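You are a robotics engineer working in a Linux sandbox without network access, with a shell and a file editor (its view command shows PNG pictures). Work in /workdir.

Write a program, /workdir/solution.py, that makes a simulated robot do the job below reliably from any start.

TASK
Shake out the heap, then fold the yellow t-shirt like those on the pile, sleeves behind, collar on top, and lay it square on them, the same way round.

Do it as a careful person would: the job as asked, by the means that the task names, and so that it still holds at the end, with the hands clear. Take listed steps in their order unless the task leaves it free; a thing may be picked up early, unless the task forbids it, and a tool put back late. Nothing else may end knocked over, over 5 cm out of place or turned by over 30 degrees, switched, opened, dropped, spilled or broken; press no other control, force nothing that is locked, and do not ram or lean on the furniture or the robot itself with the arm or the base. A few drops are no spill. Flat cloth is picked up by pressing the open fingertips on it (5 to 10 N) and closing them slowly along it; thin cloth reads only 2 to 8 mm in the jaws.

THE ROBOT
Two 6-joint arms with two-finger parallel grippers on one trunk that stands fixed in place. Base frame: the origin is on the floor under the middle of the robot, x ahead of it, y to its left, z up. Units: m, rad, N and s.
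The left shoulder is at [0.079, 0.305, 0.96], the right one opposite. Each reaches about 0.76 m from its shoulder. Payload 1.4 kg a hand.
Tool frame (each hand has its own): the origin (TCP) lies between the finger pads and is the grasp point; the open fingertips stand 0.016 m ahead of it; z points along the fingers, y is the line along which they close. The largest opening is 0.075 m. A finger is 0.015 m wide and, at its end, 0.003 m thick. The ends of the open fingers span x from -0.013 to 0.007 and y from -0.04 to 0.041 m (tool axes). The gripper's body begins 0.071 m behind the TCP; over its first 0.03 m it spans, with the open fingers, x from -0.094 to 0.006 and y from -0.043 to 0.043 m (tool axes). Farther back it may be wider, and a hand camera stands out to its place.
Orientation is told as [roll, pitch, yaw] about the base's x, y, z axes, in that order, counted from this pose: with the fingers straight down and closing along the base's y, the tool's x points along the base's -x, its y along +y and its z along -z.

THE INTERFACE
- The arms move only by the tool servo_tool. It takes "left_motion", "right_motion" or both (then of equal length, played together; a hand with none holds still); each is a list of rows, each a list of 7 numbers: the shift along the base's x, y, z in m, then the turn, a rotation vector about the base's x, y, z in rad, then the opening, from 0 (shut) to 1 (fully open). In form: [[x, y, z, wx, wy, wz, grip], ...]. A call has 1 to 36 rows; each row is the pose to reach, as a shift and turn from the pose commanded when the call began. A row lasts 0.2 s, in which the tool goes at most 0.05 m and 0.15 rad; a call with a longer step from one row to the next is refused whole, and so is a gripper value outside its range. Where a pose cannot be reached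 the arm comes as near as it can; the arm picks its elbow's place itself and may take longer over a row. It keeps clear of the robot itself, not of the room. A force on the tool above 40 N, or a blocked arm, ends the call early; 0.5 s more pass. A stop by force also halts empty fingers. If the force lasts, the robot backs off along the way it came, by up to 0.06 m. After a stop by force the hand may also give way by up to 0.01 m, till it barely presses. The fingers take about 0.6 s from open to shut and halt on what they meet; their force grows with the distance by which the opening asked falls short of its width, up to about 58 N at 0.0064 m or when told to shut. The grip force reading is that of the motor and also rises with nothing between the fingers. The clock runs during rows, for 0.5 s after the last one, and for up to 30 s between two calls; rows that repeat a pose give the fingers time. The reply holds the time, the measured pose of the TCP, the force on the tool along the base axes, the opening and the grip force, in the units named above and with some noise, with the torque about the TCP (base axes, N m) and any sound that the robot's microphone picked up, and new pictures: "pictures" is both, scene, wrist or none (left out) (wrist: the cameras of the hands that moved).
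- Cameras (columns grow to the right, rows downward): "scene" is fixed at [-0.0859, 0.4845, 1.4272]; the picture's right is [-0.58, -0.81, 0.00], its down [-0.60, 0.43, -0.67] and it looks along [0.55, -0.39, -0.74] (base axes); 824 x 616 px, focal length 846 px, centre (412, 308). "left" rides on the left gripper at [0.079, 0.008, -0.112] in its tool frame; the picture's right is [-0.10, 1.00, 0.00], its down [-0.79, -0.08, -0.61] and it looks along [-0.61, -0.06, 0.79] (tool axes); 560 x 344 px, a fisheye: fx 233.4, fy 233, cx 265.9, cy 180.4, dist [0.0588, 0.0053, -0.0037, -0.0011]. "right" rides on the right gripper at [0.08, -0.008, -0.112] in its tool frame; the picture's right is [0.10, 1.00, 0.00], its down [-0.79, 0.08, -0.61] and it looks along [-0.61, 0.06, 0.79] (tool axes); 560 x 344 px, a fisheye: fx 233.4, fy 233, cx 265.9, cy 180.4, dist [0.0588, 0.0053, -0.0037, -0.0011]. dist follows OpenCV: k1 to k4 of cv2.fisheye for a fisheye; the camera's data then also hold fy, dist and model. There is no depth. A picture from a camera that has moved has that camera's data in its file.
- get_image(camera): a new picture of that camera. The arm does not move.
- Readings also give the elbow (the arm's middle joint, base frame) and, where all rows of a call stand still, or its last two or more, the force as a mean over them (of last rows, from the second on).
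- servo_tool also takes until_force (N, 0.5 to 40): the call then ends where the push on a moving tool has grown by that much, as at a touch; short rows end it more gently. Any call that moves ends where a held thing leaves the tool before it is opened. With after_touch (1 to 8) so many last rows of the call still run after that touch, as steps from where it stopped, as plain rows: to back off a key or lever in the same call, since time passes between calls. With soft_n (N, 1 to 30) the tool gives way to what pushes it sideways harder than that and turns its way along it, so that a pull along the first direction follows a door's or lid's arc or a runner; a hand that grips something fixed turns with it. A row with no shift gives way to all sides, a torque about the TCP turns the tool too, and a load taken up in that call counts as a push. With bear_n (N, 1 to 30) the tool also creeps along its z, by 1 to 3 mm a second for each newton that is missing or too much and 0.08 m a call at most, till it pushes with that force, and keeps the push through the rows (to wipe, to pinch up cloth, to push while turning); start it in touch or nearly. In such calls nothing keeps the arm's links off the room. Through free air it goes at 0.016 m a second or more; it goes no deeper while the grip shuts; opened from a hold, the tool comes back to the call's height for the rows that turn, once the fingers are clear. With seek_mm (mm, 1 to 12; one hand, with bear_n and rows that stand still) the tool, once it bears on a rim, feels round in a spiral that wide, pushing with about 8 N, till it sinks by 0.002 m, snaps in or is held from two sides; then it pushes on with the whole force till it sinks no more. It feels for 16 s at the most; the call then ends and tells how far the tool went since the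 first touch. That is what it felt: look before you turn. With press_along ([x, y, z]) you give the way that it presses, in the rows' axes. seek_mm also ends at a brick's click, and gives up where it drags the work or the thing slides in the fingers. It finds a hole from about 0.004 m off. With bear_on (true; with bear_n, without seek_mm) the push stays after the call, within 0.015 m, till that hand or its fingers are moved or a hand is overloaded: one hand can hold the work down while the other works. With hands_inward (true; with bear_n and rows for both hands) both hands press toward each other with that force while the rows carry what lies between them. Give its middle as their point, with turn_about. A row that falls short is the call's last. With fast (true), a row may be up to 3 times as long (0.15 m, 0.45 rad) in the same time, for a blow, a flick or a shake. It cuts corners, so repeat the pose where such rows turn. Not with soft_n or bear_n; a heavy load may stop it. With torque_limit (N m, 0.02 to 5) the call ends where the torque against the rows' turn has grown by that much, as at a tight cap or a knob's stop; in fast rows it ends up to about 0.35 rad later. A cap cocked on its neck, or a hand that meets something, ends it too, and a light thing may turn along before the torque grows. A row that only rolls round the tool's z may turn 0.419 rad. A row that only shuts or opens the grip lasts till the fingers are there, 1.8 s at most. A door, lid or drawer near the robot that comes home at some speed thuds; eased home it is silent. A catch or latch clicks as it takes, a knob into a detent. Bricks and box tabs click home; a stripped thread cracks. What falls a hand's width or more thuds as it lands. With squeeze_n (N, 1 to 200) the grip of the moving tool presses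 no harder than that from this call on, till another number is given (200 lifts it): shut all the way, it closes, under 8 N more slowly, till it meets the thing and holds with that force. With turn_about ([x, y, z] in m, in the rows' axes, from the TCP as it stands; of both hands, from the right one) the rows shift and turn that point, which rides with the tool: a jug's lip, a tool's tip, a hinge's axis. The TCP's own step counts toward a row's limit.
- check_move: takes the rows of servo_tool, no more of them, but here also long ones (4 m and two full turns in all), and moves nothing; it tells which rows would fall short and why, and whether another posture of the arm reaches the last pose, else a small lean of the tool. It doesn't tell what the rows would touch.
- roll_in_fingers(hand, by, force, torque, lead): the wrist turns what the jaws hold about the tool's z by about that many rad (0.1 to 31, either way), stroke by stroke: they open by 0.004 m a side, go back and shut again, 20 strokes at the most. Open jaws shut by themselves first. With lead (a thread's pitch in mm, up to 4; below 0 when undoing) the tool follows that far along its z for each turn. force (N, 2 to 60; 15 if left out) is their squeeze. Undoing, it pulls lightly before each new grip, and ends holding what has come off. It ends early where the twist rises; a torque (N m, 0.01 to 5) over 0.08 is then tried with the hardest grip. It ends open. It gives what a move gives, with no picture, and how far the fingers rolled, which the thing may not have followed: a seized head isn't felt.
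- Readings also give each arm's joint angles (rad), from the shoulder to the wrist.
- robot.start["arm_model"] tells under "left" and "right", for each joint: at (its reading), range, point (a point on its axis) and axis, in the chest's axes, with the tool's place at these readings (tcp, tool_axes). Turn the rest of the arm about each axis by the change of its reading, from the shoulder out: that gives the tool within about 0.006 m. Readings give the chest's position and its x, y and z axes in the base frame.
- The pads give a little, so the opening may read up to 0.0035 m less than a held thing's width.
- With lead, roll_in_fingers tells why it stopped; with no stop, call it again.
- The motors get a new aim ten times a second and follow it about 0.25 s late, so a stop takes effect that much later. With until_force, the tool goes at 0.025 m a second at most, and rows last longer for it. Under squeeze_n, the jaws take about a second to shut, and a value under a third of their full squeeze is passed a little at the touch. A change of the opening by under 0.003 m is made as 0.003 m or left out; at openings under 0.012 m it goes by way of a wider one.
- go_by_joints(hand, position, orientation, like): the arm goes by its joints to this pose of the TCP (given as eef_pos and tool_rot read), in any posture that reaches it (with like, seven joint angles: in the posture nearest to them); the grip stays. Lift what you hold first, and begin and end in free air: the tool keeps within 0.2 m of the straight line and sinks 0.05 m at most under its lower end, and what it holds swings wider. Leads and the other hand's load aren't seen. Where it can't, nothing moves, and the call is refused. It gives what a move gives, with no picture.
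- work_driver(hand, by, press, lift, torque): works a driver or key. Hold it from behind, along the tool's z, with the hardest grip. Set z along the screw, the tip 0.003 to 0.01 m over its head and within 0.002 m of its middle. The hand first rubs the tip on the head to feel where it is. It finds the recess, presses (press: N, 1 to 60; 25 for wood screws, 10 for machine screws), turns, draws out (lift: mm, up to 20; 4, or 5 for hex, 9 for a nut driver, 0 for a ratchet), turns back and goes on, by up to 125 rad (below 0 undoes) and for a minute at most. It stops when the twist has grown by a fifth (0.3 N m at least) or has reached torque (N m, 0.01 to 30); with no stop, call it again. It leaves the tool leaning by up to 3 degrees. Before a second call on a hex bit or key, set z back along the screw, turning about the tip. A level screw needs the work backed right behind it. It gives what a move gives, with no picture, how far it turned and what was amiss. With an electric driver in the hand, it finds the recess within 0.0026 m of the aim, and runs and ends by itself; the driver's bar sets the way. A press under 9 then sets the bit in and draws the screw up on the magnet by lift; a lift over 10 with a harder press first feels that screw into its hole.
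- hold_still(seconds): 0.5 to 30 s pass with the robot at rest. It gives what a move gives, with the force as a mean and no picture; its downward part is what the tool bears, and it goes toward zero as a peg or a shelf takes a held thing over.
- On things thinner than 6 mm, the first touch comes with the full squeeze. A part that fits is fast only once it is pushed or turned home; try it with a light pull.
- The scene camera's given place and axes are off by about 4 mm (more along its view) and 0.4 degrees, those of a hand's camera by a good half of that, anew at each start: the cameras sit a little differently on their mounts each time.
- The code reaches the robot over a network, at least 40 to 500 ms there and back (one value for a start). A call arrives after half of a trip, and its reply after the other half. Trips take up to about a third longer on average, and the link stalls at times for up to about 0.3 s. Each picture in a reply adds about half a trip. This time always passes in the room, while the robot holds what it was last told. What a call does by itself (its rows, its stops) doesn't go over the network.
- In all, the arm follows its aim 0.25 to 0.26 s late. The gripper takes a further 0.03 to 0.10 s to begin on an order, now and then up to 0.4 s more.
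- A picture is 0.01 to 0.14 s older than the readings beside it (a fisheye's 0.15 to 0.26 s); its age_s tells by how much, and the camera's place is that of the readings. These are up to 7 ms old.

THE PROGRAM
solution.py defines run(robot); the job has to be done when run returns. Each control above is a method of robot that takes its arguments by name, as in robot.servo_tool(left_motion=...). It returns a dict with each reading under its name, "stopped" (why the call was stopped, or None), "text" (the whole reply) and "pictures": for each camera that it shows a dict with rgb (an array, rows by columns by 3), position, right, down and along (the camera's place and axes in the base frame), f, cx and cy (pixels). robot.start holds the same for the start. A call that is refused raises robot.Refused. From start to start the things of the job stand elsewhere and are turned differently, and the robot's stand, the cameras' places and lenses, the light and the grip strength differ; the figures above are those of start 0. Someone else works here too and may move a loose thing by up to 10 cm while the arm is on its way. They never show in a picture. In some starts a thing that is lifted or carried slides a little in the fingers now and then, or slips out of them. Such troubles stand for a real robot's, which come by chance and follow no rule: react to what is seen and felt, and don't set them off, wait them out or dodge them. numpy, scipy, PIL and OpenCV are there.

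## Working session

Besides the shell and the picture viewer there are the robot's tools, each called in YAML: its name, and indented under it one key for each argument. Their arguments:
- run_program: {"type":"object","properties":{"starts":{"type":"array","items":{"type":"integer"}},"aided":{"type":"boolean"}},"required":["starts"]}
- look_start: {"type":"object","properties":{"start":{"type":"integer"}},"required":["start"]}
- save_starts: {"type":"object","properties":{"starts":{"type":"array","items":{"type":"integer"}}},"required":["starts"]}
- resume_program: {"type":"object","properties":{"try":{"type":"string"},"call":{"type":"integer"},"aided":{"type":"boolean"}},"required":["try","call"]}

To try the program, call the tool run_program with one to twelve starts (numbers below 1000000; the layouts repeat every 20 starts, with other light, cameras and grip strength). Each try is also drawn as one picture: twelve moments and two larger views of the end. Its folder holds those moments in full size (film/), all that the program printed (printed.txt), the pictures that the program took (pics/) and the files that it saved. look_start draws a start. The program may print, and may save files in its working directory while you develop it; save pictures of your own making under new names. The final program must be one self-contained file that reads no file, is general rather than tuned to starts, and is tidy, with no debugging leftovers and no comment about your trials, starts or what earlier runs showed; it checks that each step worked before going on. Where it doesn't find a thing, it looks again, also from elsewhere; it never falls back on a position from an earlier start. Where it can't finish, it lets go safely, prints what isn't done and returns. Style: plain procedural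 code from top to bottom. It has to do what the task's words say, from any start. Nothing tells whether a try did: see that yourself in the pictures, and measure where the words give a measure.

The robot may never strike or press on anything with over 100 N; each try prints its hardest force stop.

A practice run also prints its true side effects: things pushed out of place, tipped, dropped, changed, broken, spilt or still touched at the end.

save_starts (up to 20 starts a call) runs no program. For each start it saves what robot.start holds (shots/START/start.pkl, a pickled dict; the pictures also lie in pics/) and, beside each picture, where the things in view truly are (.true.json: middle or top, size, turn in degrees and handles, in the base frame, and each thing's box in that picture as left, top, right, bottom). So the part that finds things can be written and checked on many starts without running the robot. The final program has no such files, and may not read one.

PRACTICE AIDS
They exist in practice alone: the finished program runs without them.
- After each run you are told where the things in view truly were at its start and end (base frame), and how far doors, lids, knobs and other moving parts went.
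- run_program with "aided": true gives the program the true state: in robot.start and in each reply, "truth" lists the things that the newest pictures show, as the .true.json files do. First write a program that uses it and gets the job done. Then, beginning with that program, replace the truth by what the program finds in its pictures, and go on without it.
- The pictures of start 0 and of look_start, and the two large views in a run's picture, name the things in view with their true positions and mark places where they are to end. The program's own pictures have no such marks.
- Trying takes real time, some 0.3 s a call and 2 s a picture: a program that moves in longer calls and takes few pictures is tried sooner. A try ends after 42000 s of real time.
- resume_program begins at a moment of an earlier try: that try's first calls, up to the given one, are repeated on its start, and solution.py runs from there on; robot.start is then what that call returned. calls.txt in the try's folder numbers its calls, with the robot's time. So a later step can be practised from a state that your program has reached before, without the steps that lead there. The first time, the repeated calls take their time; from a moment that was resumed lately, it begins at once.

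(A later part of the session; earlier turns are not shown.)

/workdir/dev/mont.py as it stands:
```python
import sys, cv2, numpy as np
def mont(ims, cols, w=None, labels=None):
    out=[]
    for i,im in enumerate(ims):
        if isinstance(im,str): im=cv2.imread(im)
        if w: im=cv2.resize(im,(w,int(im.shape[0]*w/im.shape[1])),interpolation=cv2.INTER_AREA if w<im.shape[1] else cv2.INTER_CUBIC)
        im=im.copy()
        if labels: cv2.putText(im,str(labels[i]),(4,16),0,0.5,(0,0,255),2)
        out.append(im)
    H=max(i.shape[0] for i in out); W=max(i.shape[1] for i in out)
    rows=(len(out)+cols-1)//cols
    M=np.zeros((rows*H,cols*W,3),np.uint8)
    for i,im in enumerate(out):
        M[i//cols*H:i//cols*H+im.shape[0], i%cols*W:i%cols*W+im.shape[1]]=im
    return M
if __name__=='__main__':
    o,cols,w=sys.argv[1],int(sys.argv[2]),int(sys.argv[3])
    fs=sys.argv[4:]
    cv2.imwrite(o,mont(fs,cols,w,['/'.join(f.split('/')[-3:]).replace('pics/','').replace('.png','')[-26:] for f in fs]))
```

View /workdir/view/b.png

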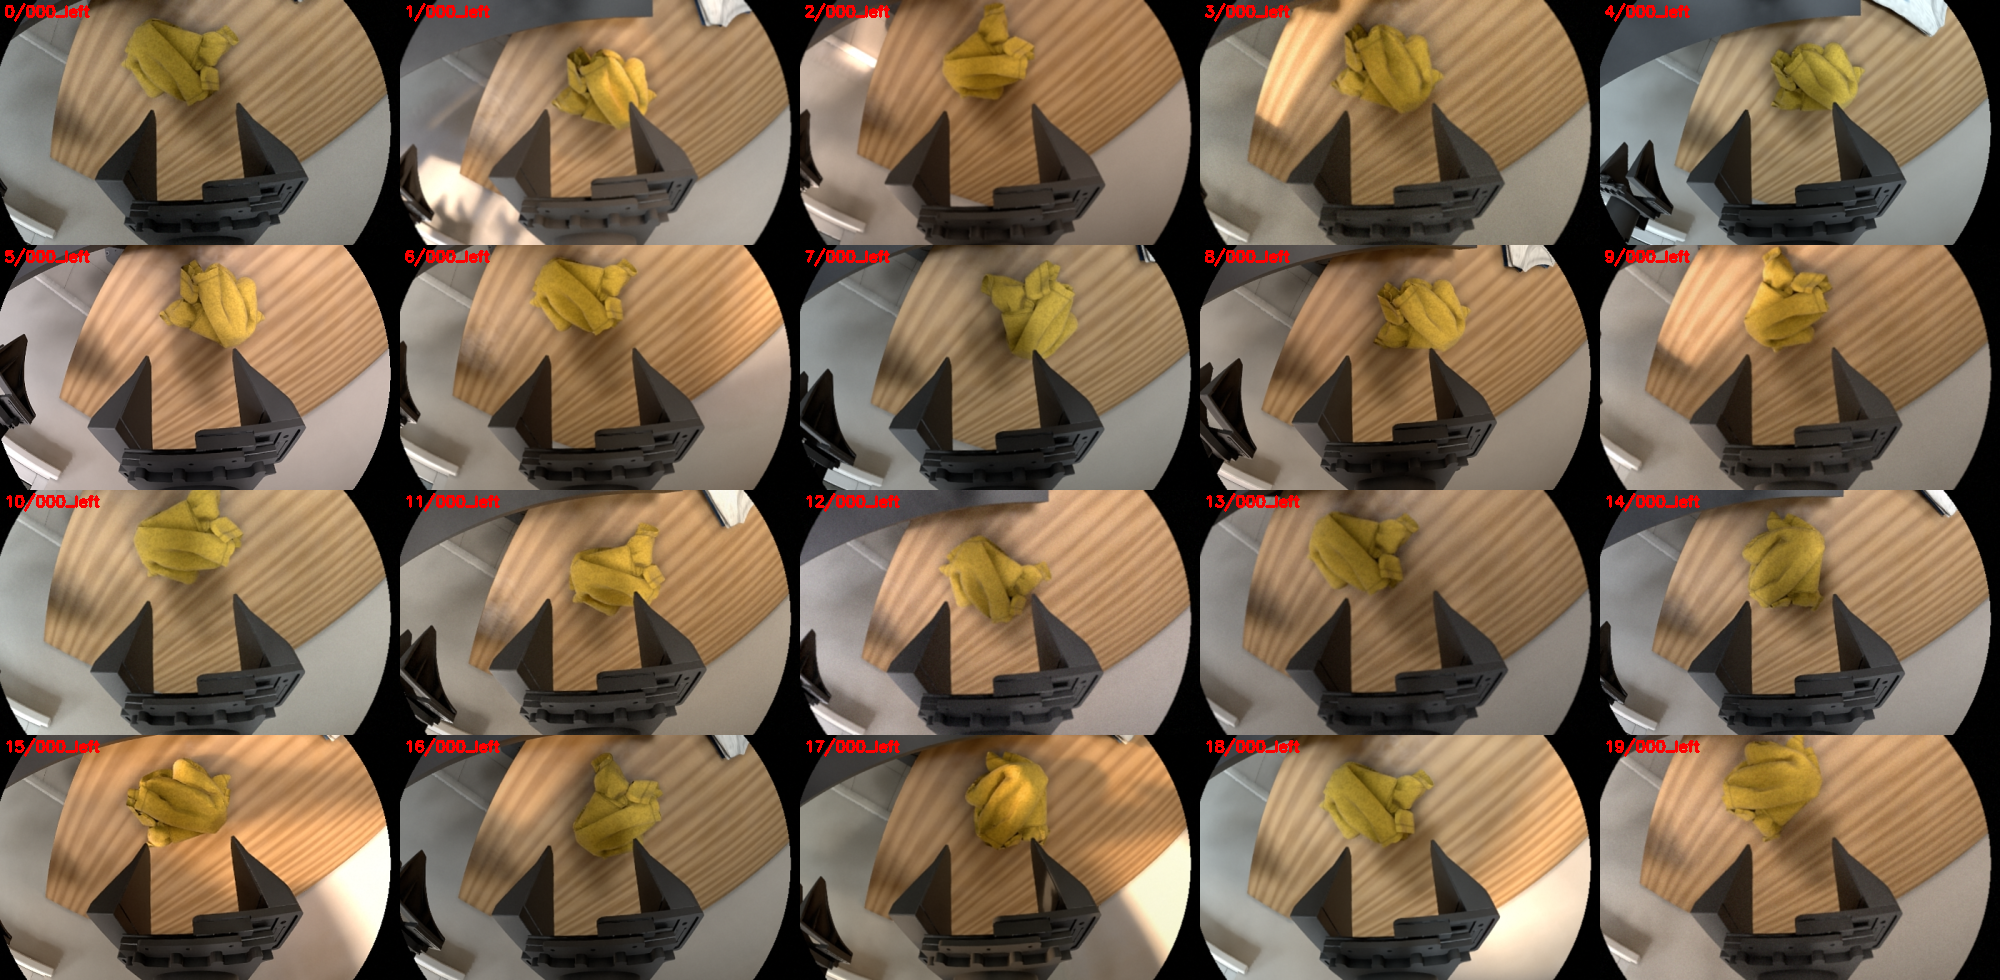

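```bash
cd /workdir; cat > dev/geo.py <<'E'
import numpy as np, cv2
def project(cam,P):
    d=np.asarray(P,float)-np.asarray(cam['position'])
    x,y,z=d@np.asarray(cam['right']),d@np.asarray(cam['down']),d@np.asarray(cam['along'])
    if cam.get('model')=='fisheye':
        r=np.hypot(x,y)+1e-9; th=np.arctan2(r,z); k=cam['dist']; t2=th*th
        td=th*(1+t2*(k[0]+t2*(k[1]+t2*(k[2]+t2*k[3]))))
        u=cam['cx']+cam['f']*td*x/r; v=cam['cy']+cam['fy']*td*y/r
        bad=th>1.25
    else:
        bad=z<0.01; z=np.maximum(z,0.01)
        u=cam['cx']+cam['f']*x/z; v=cam['cy']+cam['f']*y/z
    return np.stack([np.where(bad,-1e4,u),np.where(bad,-1e4,v)],-1)
def top(cam,rgb,z=0.74,x0=-0.4,x1=1.0,y0=-0.3,y1=1.1,res=0.002):
    xs=np.arange(x1,x0,-res); ys=np.arange(y1,y0,-res)
    X,Y=np.meshgrid(xs,ys,indexing='ij')
    uv=project(cam,np.stack([X,Y,np.full_like(X,z)],-1)).astype(np.float32)
    return cv2.remap(rgb,uv[...,0],uv[...,1],cv2.INTER_LINEAR)
def grid(im,x1=1.0,y1=1.1,res=0.002,step=0.1):
    im=im.copy()
    for k in np.arange(-20,20)*step:
        r=int(round((x1-k)/res)); c=int(round((y1-k)/res))
        if 0<=r<im.shape[0]:
            im[r,::4]=255; cv2.putText(im,'%.1f'%k,(0,r),0,0.35,(0,0,255),1)
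        if 0<=c<im.shape[1]:
            im[::4,c]=255; cv2.putText(im,'%.1f'%k,(c,10),0,0.35,(0,0,255),1)
    return im
E
python3 - <<'E'
import sys; sys.path.insert(0,'dev')
from geo import *; from mont import mont
import pickle
ims=[]
for i,c in [(0,'left'),(0,'right'),(14,'scene'),(1,'left'),(4,'left'),(11,'scene')]:
    d=pickle.load(open(f'shots/{i}/start.pkl','rb')); p=d['pictures'][c]
    ims.append(grid(top(p,p['rgb'][...,::-1])))
cv2.imwrite('view/a.png',mont(ims,3))
E
cat > solution.py <<'E'
import numpy as np
def run(robot):
    print([a for a in dir(robot) if not a.startswith('_')])
    print(robot.start.get('truth'))
    r=robot.servo_tool(left_motion=[[0,0,0.03*(i+1),0,0,0,1] for i in range(5)],pictures='both')
    print(r['text']); print(r.keys())
    r=robot.check_move(left_motion=[[0,0.1,0,0,0,1.0,1],[-0.25,0.25,0,0,0,1.57,1],[-0.25,0.55,0,0,0,1.57,1]])
    print(r)
    r=robot.servo_tool(left_motion=[[-0.25*(i+1)/15,0.25*(i+1)/15,0,0,0,1.2*(i+1)/15,1] for i in range(15)],pictures='both')
    print(r['text'])
    r=robot.servo_tool(left_motion=[[0,0,-0.1*(i+1)/15,0,0,0,1] for i in range(15)],pictures='both')
    print(r['text'])
    print(r.get('truth'))
E
```

```text
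(no output)
```

View /workdir/view/a.png

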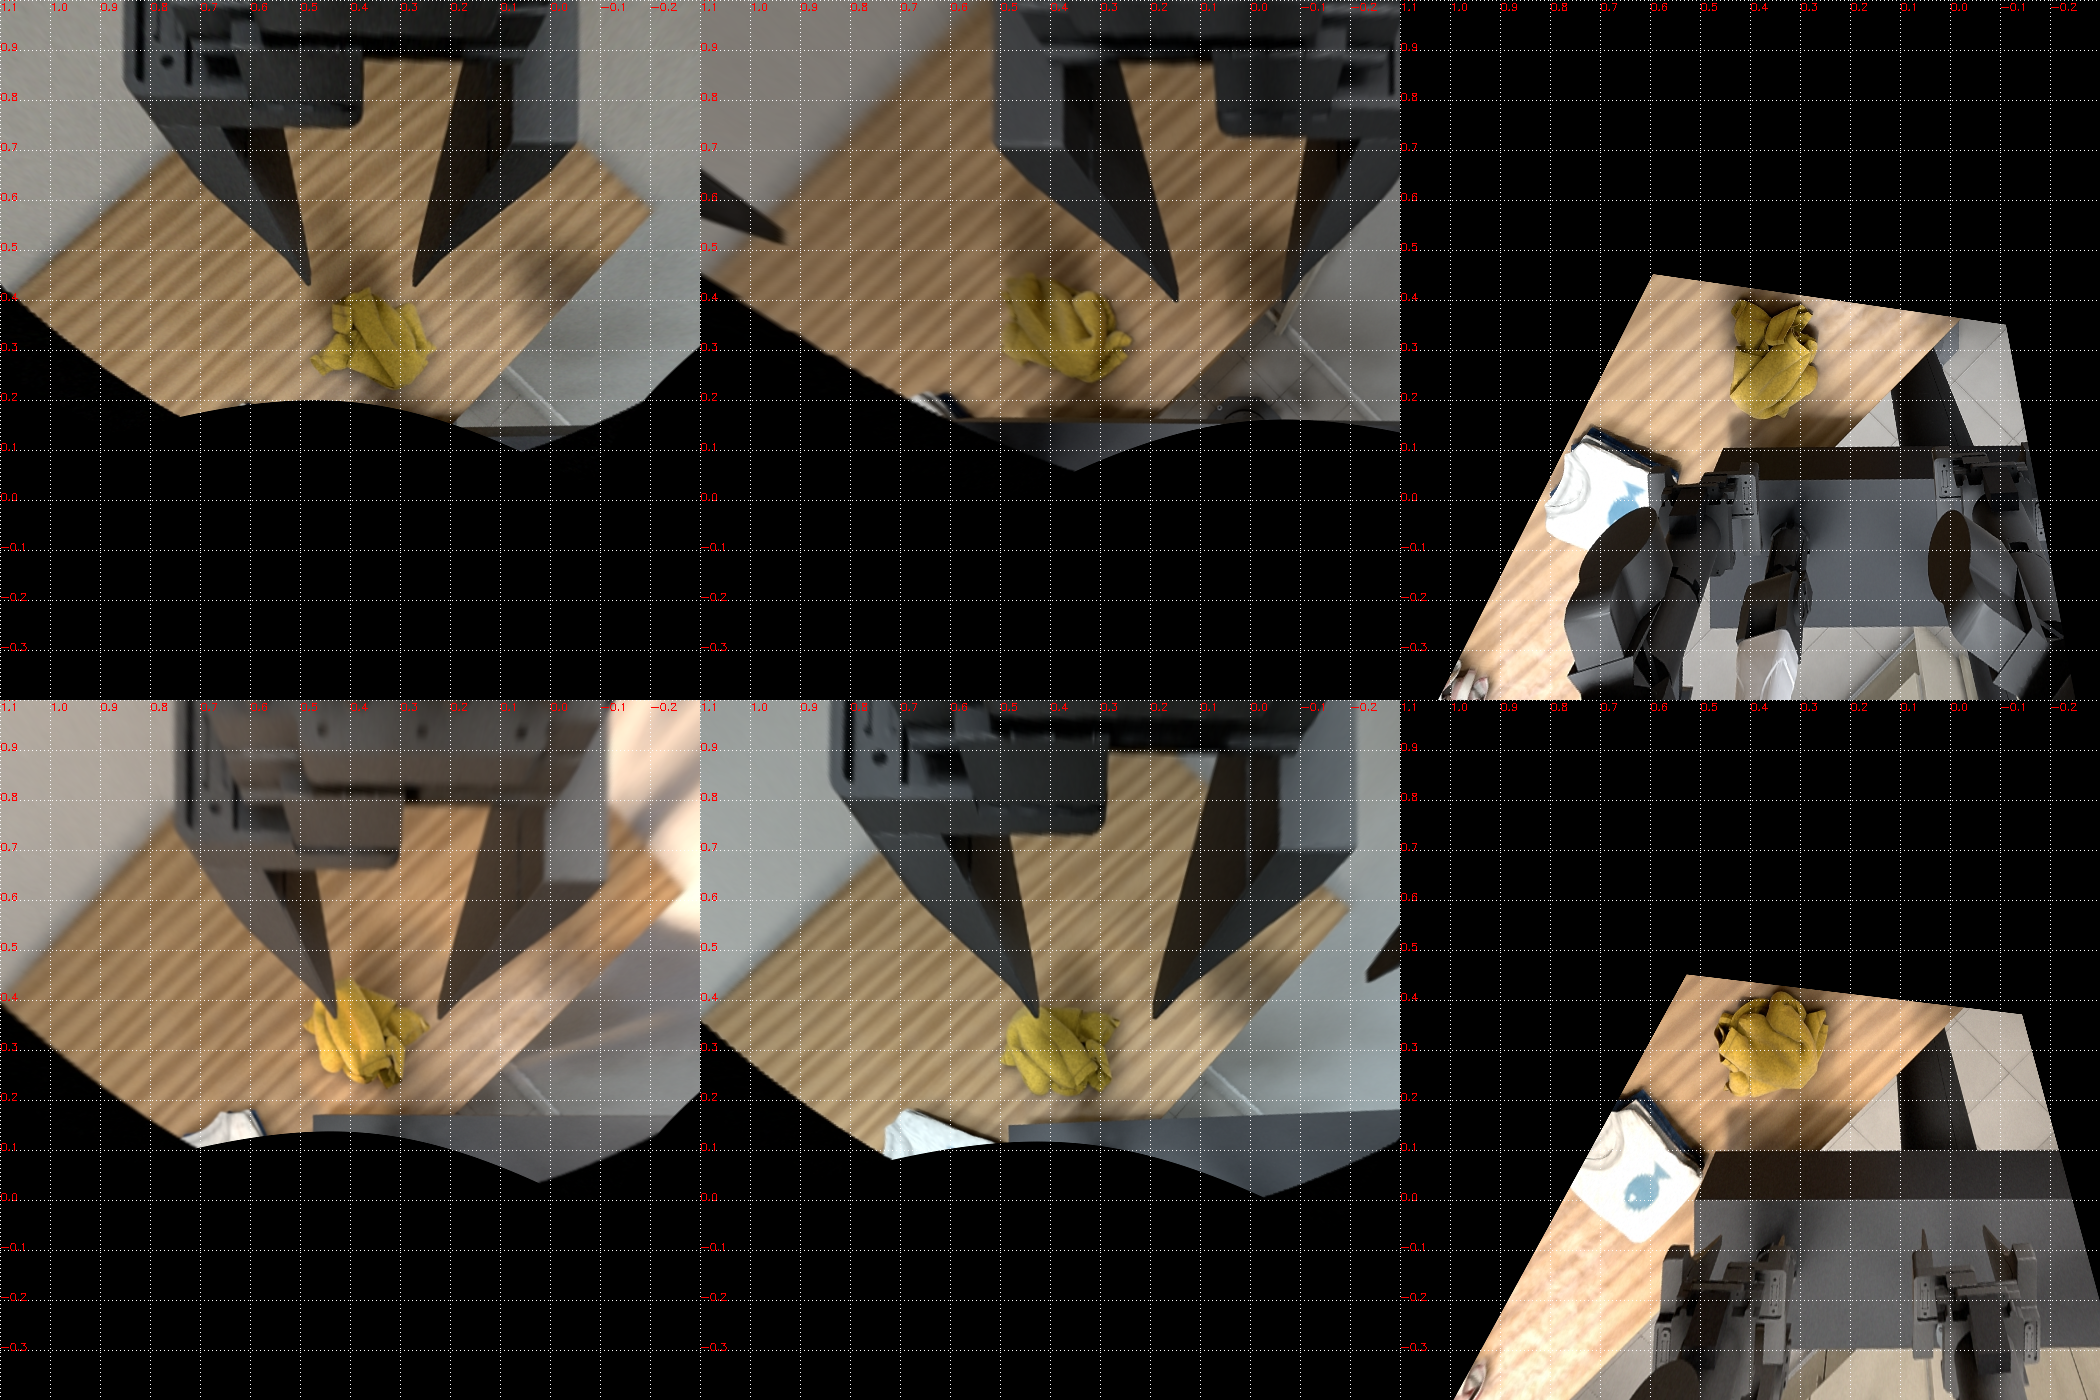

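run_program:
  starts: [0]
  aided: true

```text
start 0: the program ran to its end; ended at 9 s after 4 calls; force stops 0; side effects: none; picture: runs/003_start0/film.png
truly, at the start (base frame, m): yellow t-shirt middle [0.317, 0.342, 0.767], its own corners (two of the hem, then the upper outer ends) [[0.336, 0.289, 0.742], [0.386, 0.355, 0.742], [0.398, 0.397, 0.741], [0.277, 0.26, 0.741]], the middle of its top edge [0.285, 0.442, 0.749], 20% lying open; folded white t-shirt middle [0.078, 0.584, 0.771], turned -43.0 degrees; folded blue t-shirt middle [0.082, 0.595, 0.75], turned -46.0 degrees
truly, at the end (base frame, m): yellow t-shirt middle [0.317, 0.342, 0.767], its own corners (two of the hem, then the upper outer ends) [[0.336, 0.289, 0.742], [0.386, 0.355, 0.742], [0.398, 0.397, 0.741], [0.277, 0.26, 0.741]], the middle of its top edge [0.285, 0.442, 0.749], 20% lying open; folded white t-shirt middle [0.078, 0.584, 0.771], turned -43.0 degrees; folded blue t-shirt middle [0.082, 0.595, 0.75], turned -46.0 degrees
 'foot_top_z': [0.761, 0.782]}, {'name': 'folded blue t-shirt', 'centre': [0.082, 0.595, 0.75], 'size': [0.189, 0.229, 0.021], 'yaw': -46.0, 'tilt': 0, 'foot_top_z': [0.738, 0.762]}], 'pictures': {}}
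t: 5.0
left_eef_pos: [0.1083, 0.5766, 1.031]
left_tool_rot: [0.014, -0.011, 0.953]
left_force: [-2.1, -5.1, -3.7]
left_ft_torque: [0.04, 0.0, 0.01]
left_opening: 0.0751
left_finger_force: 0.0
left_joint angles: [-1.333, 0.194, 0.0, 1.408, 1.525, 1.58, -0.38]
left_elbow: [0.077, 0.3691, 1.219]
left hand out of reach, approached as far as the arm can: row 13 (row 13: joint 4 at its end (1 is at the shoulder); short by 0.023 m and 0.087 rad)
right_eef_pos: [0.2718, 0.0223, 0.9772]
right_tool_rot: [0.007, 0.002, 0.003]
right_force: [-0.4, -0.4, 0.2]
right_ft_torque: [0.02, 0.01, 0.01]
right_opening: 0.0751
right_finger_force: 0.0
right_joint angles: [0.897, 0.562, 0.0, 1.114, 1.463, 1.566, 0.894]
right_elbow: [0.16, -0.174, 1.183]
left joints allow a turn about the tool's z of: [1.745, -2.618]
chest position: [-0.0, -0.0, 0.96]
chest axes: [[1.0, 0.0, 0.0], [0.0, 1.0, 0.0], [0.0, 0.0, 1.0]]
t: 8.9
left_eef_pos: [0.1083, 0.5793, 0.9305]
left_tool_rot: [0.014, -0.009, 0.948]
left_force: [-0.7, -1.8, 2.0]
left_ft_torque: [-0.05, 0.01, -0.04]
left_opening: 0.0751
left_finger_force: 0.1
left_joint angles: [-1.335, 0.201, 0.0, 1.799, 1.127, 1.58, -0.387]
left_elbow: [0.0771, 0.3708, 1.2189]
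right_eef_pos: [0.2718, 0.0222, 0.9772]
right_tool_rot: [0.007, 0.002, 0.003]
right_force: [0.5, -0.2, 0.4]
right_ft_torque: [0.0, 0.02, -0.02]
right_opening: 0.0751
right_finger_force: 0.0
right_joint angles: [0.897, 0.562, 0.0, 1.114, 1.463, 1.566, 0.894]
right_elbow: [0.16, -0.174, 1.183]
left joints allow a turn about the tool's z of: [1.745, -2.618]
chest position: [-0.0, -0.0, 0.96]
chest axes: [[1.0, 0.0, 0.0], [0.0, 1.0, 0.0], [0.0, 0.0, 1.0]]
[{'name': 'yellow t-shirt', 'centre': [0.317, 0.342, 0.767], 'corners': [[0.233, 0.291, 0.749], [0.311, 0.226, 0.746], [0.413, 0.401, 0.744], [0.273, 0.463, 0.742]], 'top_z': 0.813, 'own_corners': [[0.336, 0.289, 0.742], [0.386, 0.355, 0.742], [0.398, 0.397, 0.741], [0.277, 0.26, 0.741]], 'lies_open': 0.2, 'neck': [0.285, 0.442, 0.749]}, {'name': 'folded white t-shirt', 'centre': [0.078, 0.584, 0.771], 'size': [0.189, 0.229, 0.021], 'yaw': -43.0, 'tilt': 0, 'foot_top_z': [0.761, 0.782]}, {'name': 'folded blue t-shirt', 'centre': [0.082, 0.595, 0.75], 'size': [0.189, 0.229, 0.021], 'yaw': -46.0, 'tilt': 0, 'foot_top_z': [0.738, 0.762]}]
```

View /workdir/runs/003_start0/film.png

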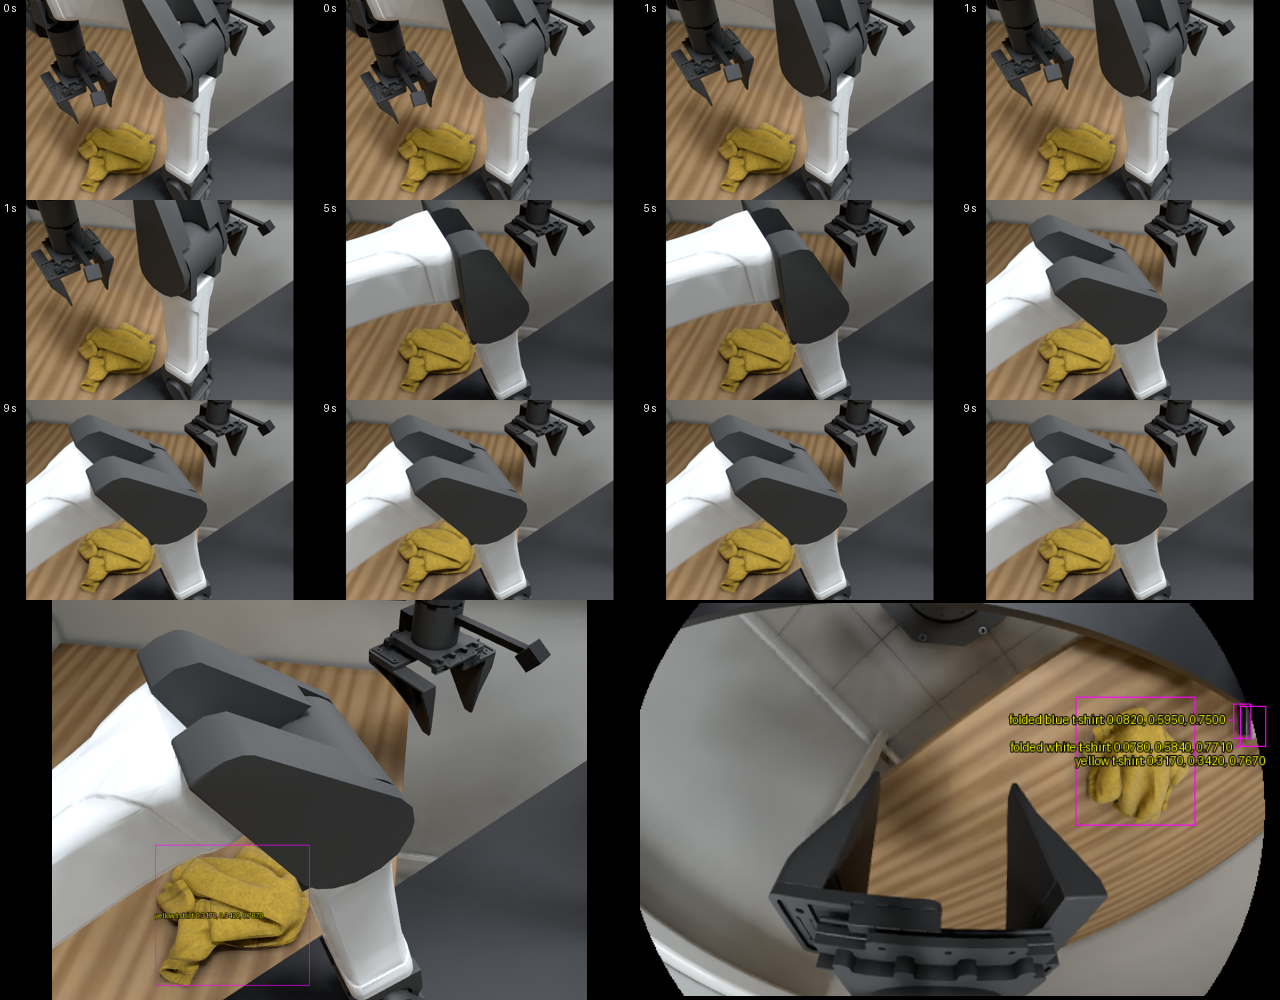

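```bash
cd /workdir; ls -R runs/003_start0; head -c 5000 runs/003_start0/printed.txt; cat runs/003_start0/calls.txt
```

```text
runs/003_start0:
calls.txt
film
film.png
pics
printed.txt
solution.py

runs/003_start0/film:
00_0s.png
01_0s.png
02_1s.png
03_1s.png
04_1s.png
05_5s.png
06_5s.png
07_9s.png
08_9s.png
09_9s.png
10_9s.png
11_9s.png

runs/003_start0/pics:
000_left.json
000_left.png
000_right.json
000_right.png
000_scene.json
000_scene.png
001_left.json
001_left.png
001_scene.json
001_scene.png
003_left.json
003_left.png
003_scene.json
003_scene.png
004_left.json
004_left.png
004_scene.json
004_scene.png
['Refused', 'start']
[{'name': 'yellow t-shirt', 'centre': [0.317, 0.342, 0.767], 'corners': [[0.233, 0.291, 0.749], [0.311, 0.226, 0.746], [0.413, 0.401, 0.744], [0.273, 0.463, 0.742]], 'top_z': 0.813, 'own_corners': [[0.336, 0.289, 0.742], [0.386, 0.355, 0.742], [0.398, 0.397, 0.741], [0.277, 0.26, 0.741]], 'lies_open': 0.2, 'neck': [0.285, 0.442, 0.749]}, {'name': 'folded white t-shirt', 'centre': [0.078, 0.584, 0.771], 'size': [0.189, 0.229, 0.021], 'yaw': -43.0, 'tilt': 0, 'foot_top_z': [0.761, 0.782]}, {'name': 'folded blue t-shirt', 'centre': [0.082, 0.595, 0.75], 'size': [0.189, 0.229, 0.021], 'yaw': -46.0, 'tilt': 0, 'foot_top_z': [0.738, 0.762]}]
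t: 1.2
left_eef_pos: [0.3073, 0.378, 1.0331]
left_tool_rot: [0.007, -0.005, -0.004]
left_force: [-4.4, -2.2, -3.5]
left_ft_torque: [-0.04, -0.05, -0.01]
left_opening: 0.0751
left_finger_force: 0.0
left_joint angles: [-0.258, 0.126, 0.0, 1.48, 1.529, 1.576, -0.262]
left_elbow: [0.1109, 0.314, 1.2219]
left hand out of reach, approached as far as the arm can: row 3 (row 3: joint 4 at its end (1 is at the shoulder); short by 0.034 m and 0.0 rad)
right_eef_pos: [0.2718, 0.0223, 0.9772]
right_tool_rot: [0.007, 0.002, 0.003]
right_force: [-0.6, 0.7, 0.1]
right_ft_torque: [0.0, 0.01, 0.04]
right_opening: 0.0751
right_finger_force: 0.1
right_joint angles: [0.897, 0.562, 0.0, 1.114, 1.463, 1.566, 0.894]
right_elbow: [0.16, -0.174, 1.183]
left joints allow a turn about the tool's z of: [1.745, -2.443]
chest position: [-0.0, -0.0, 0.96]
chest axes: [[1.0, 0.0, 0.0], [0.0, 1.0, 0.0], [0.0, 0.0, 1.0]]
dict_keys(['stopped', 'text', 't', 'left_eef_pos', 'left_tool_rot', 'left_force', 'left_ft_torque', 'left_opening', 'left_finger_force', 'left_joint angles', 'left_elbow', 'left hand out of reach, approached as far as the arm can', 'right_eef_pos', 'right_tool_rot', 'right_force', 'right_ft_torque', 'right_opening', 'right_finger_force', 'right_joint angles', 'right_elbow', "left joints allow a turn about the tool's z of", 'chest position', 'chest axes', 'truth', 'pictures'])
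{'stopped': None, 'text': 'left hand would fall short: row 1, 2, 3 (row 1: joint 4 at its end (1 is at the shoulder); short by 0.052 m and 0.524 rad; no clear posture reaches the last pose from here)', 'left hand would fall short': 'row 1, 2, 3 (row 1: joint 4 at its end (1 is at the shoulder); short by 0.052 m and 0.524 rad; no clear posture reaches the last pose from here)', 'truth': [{'name': 'yellow t-shirt', 'centre': [0.317, 0.342, 0.767], 'corners': [[0.233, 0.291, 0.749], [0.311, 0.226, 0.746], [0.413, 0.401, 0.744], [0.273, 0.463, 0.742]], 'top_z': 0.813, 'own_corners': [[0.336, 0.289, 0.742], [0.386, 0.355, 0.742], [0.398, 0.397, 0.741], [0.277, 0.26, 0.741]], 'lies_open': 0.2, 'neck': [0.285, 0.442, 0.749]}, {'name': 'folded white t-shirt', 'centre': [0.078, 0.584, 0.771], 'size': [0.189, 0.229, 0.021], 'yaw': -43.0, 'tilt': 0, 'foot_top_z': [0.761, 0.782]}, {'name': 'folded blue t-shirt', 'centre': [0.082, 0.595, 0.75], 'size': [0.189, 0.229, 0.021], 'yaw': -46.0, 'tilt': 0, 'foot_top_z': [0.738, 0.762]}], 'pictures': {}}
t: 5.0
left_eef_pos: [0.1083, 0.5766, 1.031]
left_tool_rot: [0.014, -0.011, 0.953]
left_force: [-2.1, -5.1, -3.7]
left_ft_torque: [0.04, 0.0, 0.01]
left_opening: 0.0751
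left_finger_force: 0.0
left_joint angles: [-1.333, 0.194, 0.0, 1.408, 1.525, 1.58, -0.38]
left_elbow: [0.077, 0.3691, 1.219]
left hand out of reach, approached as far as the arm can: row 13 (row 13: joint 4 at its end (1 is at the shoulder); short by 0.023 m and 0.087 rad)
right_eef_pos: [0.2718, 0.0223, 0.9772]
right_tool_rot: [0.007, 0.002, 0.003]
right_force: [-0.4, -0.4, 0.2]
right_ft_torque: [0.02, 0.01, 0.01]
right_opening: 0.0751
right_finger_force: 0.0
right_joint angles: [0.897, 0.562, 0.0, 1.114, 1.463, 1.566, 0.894]
right_elbow: [0.16, -0.174, 1.183]
left joints allow a turn about the tool's z of: [1.745, -2.618]
chest position: [-0.0, -0.0, 0.96]
chest axes: [[1.0, 0.0, 0.0], [0.0, 1.0, 0.0], [0.0, 0.0, 1.0]]
t: 8.9
left_eef_pos: [0.1083, 0.5793, 0.9305]
left_tool_rot: [0.014, -0.009, 0.948]
left_force: [-0.7, -1.8, 2.0]
left_ft_torque: [-0.05, 0.01, -0.04]
left_opening: 0.0751
left_finger_force: 0.1
left_joint angles: [-1.335, 0.201, 0.0, 1.799, 1.127, 1.58, -0.387]
left_elbow: [0.0771, 0.3708, 1.2189]
right_eef_pos: [0.2718, 0.0222, 0.9772]
right_tool_rot: [0.007, 0.002, 0.003]
right_force: [0.5, -0.2, 0.4]
right_ft_torque: [0.0, 0.02, -0.02]
right_opening: 0.0751
right_finger_force: 0.0
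right_joint angles: [0.897, 0.562, 0.0, 1.114, 1.463, 1.566, 0.894]
right_elbow: [0.16, -0.174, 1.183]
left joints allow a turn about the tool's z of: [1.745, -2.618]
chest position: [-0.0, -0.0, 0.96]
chest axes: [[1.0, 0.0, 0.0], [0.0, 1.0, 0.0], [0.0, 0.0, 1.0]]
[{'name': 'yellow t-shirt', 'centre': [0.317, 0.342, 0.767], 'corners': [[0.233, 0.291, 0.749], [0.311, 0.226, 0.746], [0.413, 0.401, 0.744], [0.273, 0.463, 0.742]], 'top_z': 0.813, 'own_corners': [[0.336, 0.289, 0.742], [0.386, 0.355, 0.742], [0.1 1.2 s servo_tool
2 1.7 s check_move
3 5.0 s servo_tool
4 8.9 s servo_tool
```

```bash
cd /workdir; python3 dev/mont.py view/a.png 2 900 runs/003_start0/pics/00[134]_left.png shots/14/pics/000_scene.png
```

```text
(no output)
```

View /workdir/view/a.png

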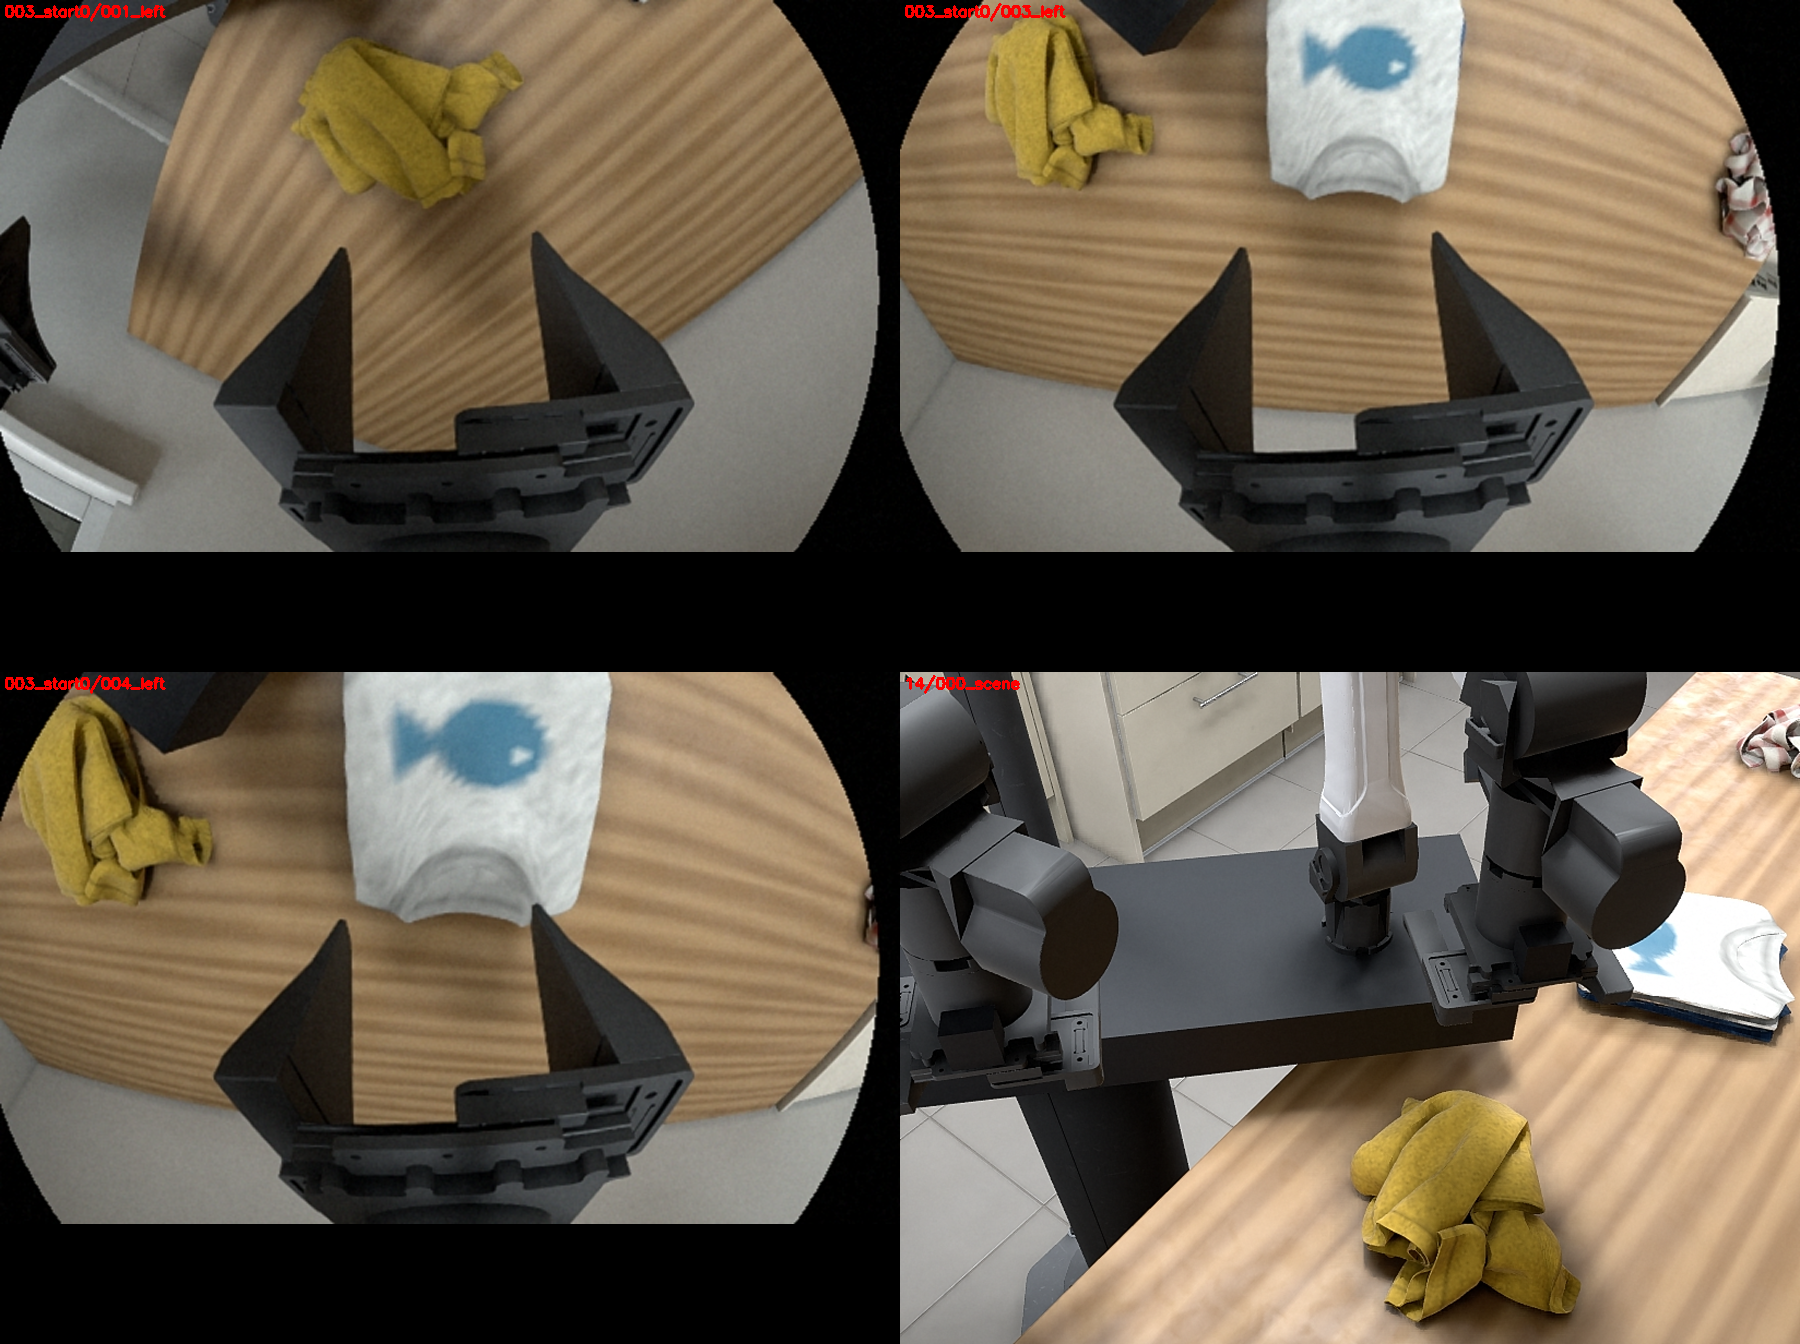

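```bash
cd /workdir; python3 - <<'E'
import sys; sys.path.insert(0,'dev')
from geo import *; from mont import mont
import pickle
np.set_printoptions(precision=4,suppress=True)
for i in [0,1,2,7,9]:
    d=pickle.load(open(f'shots/{i}/start.pkl','rb'))
    for h in ['left','right']:
        m=d['arm_model'][h]; P=np.array(m['point']); A=np.array(m['axis']); q=m['at']; T=np.array(m['tool_axes']); tcp=np.array(m['tcp'])
        r=np.cross(A[1],[0,0,1])
        up=P[3]-P[1]; fo=P[4]-P[3]
        W=P[6]+A[6]*np.dot(P[5]-P[6],A[6])
        d4=W-P[4]
        a1=np.arctan2(up@r,up[2]); a2=np.arctan2(fo@r,fo[2]); a3=np.arctan2(d4@r,d4[2])
        print(i,h,P[0],'r0 %.4f L1 %.4f L2 %.4f L3 %.4f'%((P[1]-P[0])@r,np.linalg.norm(up),np.linalg.norm(fo),np.linalg.norm(d4)),'off',T@(tcp-W),T.T@(tcp-W),'az %.3f'%(np.arctan2(r[1],r[0])),q[0],'a1-q %.4f a2 %.4f a3 %.4f'%(a1-q[1],a2-a1-q[3],a3-a2-q[4]))
    for c in ['left','right']:
        p=d['pictures'][c]; print('   ',c,p['f'],p['fy'],p['cx'],p['cy'],p['dist'],p['rgb'].shape)
ims=[]
for i in [0,1,3,6,7,9,11,12,14,15,18,19]:
    d=pickle.load(open(f'shots/{i}/start.pkl','rb')); p=d['pictures']['scene']
    ims.append(grid(top(p,p['rgb'][...,::-1],res=0.003),res=0.003))
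cv2.imwrite('view/a.png',mont(ims,4))
E
```

```text
0 left [ 0.06    0.3    -0.0409] r0 0.0200 L1 0.2641 L2 0.2522 L3 0.0739 off [ 0.044  -0.0001  0.1663] [ 0.0442 -0.0001  0.1662] az 0.258 -0.25796 a1-q 0.0003 a2 -0.2401 a3 0.2398
0 right [ 0.06   -0.3    -0.0409] r0 0.0200 L1 0.2640 L2 0.2522 L3 0.0740 off [ 0.044  -0.      0.1662] [ 0.0446 -0.      0.1661] az 0.898 0.89762 a1-q 0.0001 a2 -0.2403 a3 0.2405
    left 233.4 233.0 265.9 180.4 [ 0.0588  0.0053 -0.0037 -0.0011] (344, 560, 3)
    right 233.4 233.0 265.9 180.4 [ 0.0588  0.0053 -0.0037 -0.0011] (344, 560, 3)
1 left [ 0.06    0.3    -0.0409] r0 0.0200 L1 0.2640 L2 0.2522 L3 0.0740 off [ 0.044  -0.      0.1663] [ 0.043  -0.      0.1666] az 0.180 -0.17994 a1-q -0.0001 a2 -0.2402 a3 0.2404
1 right [ 0.06   -0.3    -0.0409] r0 0.0199 L1 0.2641 L2 0.2523 L3 0.0739 off [0.044  0.0001 0.1663] [0.0437 0.0001 0.1664] az 0.872 0.87249 a1-q 0.0000 a2 -0.2399 a3 0.2404
    left 233.4 233.0 265.9 180.4 [ 0.0588  0.0053 -0.0037 -0.0011] (344, 560, 3)
    right 233.4 233.0 265.9 180.4 [ 0.0588  0.0053 -0.0037 -0.0011] (344, 560, 3)
2 left [ 0.06    0.3    -0.0409] r0 0.0200 L1 0.2640 L2 0.2522 L3 0.0740 off [0.044  0.     0.1663] [0.0453 0.     0.166 ] az 0.187 -0.18745 a1-q -0.0001 a2 -0.2398 a3 -6.0439
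2 right [ 0.06   -0.3    -0.0409] r0 0.0199 L1 0.2640 L2 0.2523 L3 0.0740 off [0.044  0.     0.1663] [0.0422 0.     0.1668] az 0.873 0.87266 a1-q 0.0002 a2 -0.2402 a3 0.2411
    left 233.4 233.0 265.9 180.4 [ 0.0588  0.0053 -0.0037 -0.0011] (344, 560, 3)
    right 233.4 233.0 265.9 180.4 [ 0.0588  0.0053 -0.0037 -0.0011] (344, 560, 3)
7 left [ 0.06    0.3    -0.0409] r0 0.0200 L1 0.2640 L2 0.2522 L3 0.0740 off [0.044  0.     0.1663] [0.044  0.     0.1663] az -0.062 0.06178 a1-q -0.0001 a2 -0.2398 a3 0.2399
7 right [ 0.06   -0.3    -0.0409] r0 0.0200 L1 0.2640 L2 0.2522 L3 0.0740 off [ 0.044  -0.0001  0.1663] [ 0.0451 -0.0001  0.166 ] az 0.909 0.90932 a1-q -0.0004 a2 -0.2396 a3 0.2392
    left 233.4 233.0 265.9 180.4 [ 0.0588  0.0053 -0.0037 -0.0011] (344, 560, 3)
    right 233.4 233.0 265.9 180.4 [ 0.0588  0.0053 -0.0037 -0.0011] (344, 560, 3)
9 left [ 0.06    0.3    -0.0409] r0 0.0200 L1 0.2640 L2 0.2523 L3 0.0740 off [0.0439 0.0001 0.1662] [0.0418 0.0001 0.1668] az 0.266 -0.26599 a1-q -0.0001 a2 -0.2402 a3 0.2416
9 right [ 0.06   -0.3    -0.0409] r0 0.0200 L1 0.2640 L2 0.2522 L3 0.0740 off [ 0.044  -0.0001  0.1663] [ 0.0422 -0.0001  0.1668] az 0.906 0.90652 a1-q -0.0001 a2 -0.2399 a3 0.2394
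    left 233.4 233.0 265.9 180.4 [ 0.0588  0.0053 -0.0037 -0.0011] (344, 560, 3)
    right 233.4 233.0 265.9 180.4 [ 0.0588  0.0053 -0.0037 -0.0011] (344, 560, 3)
```

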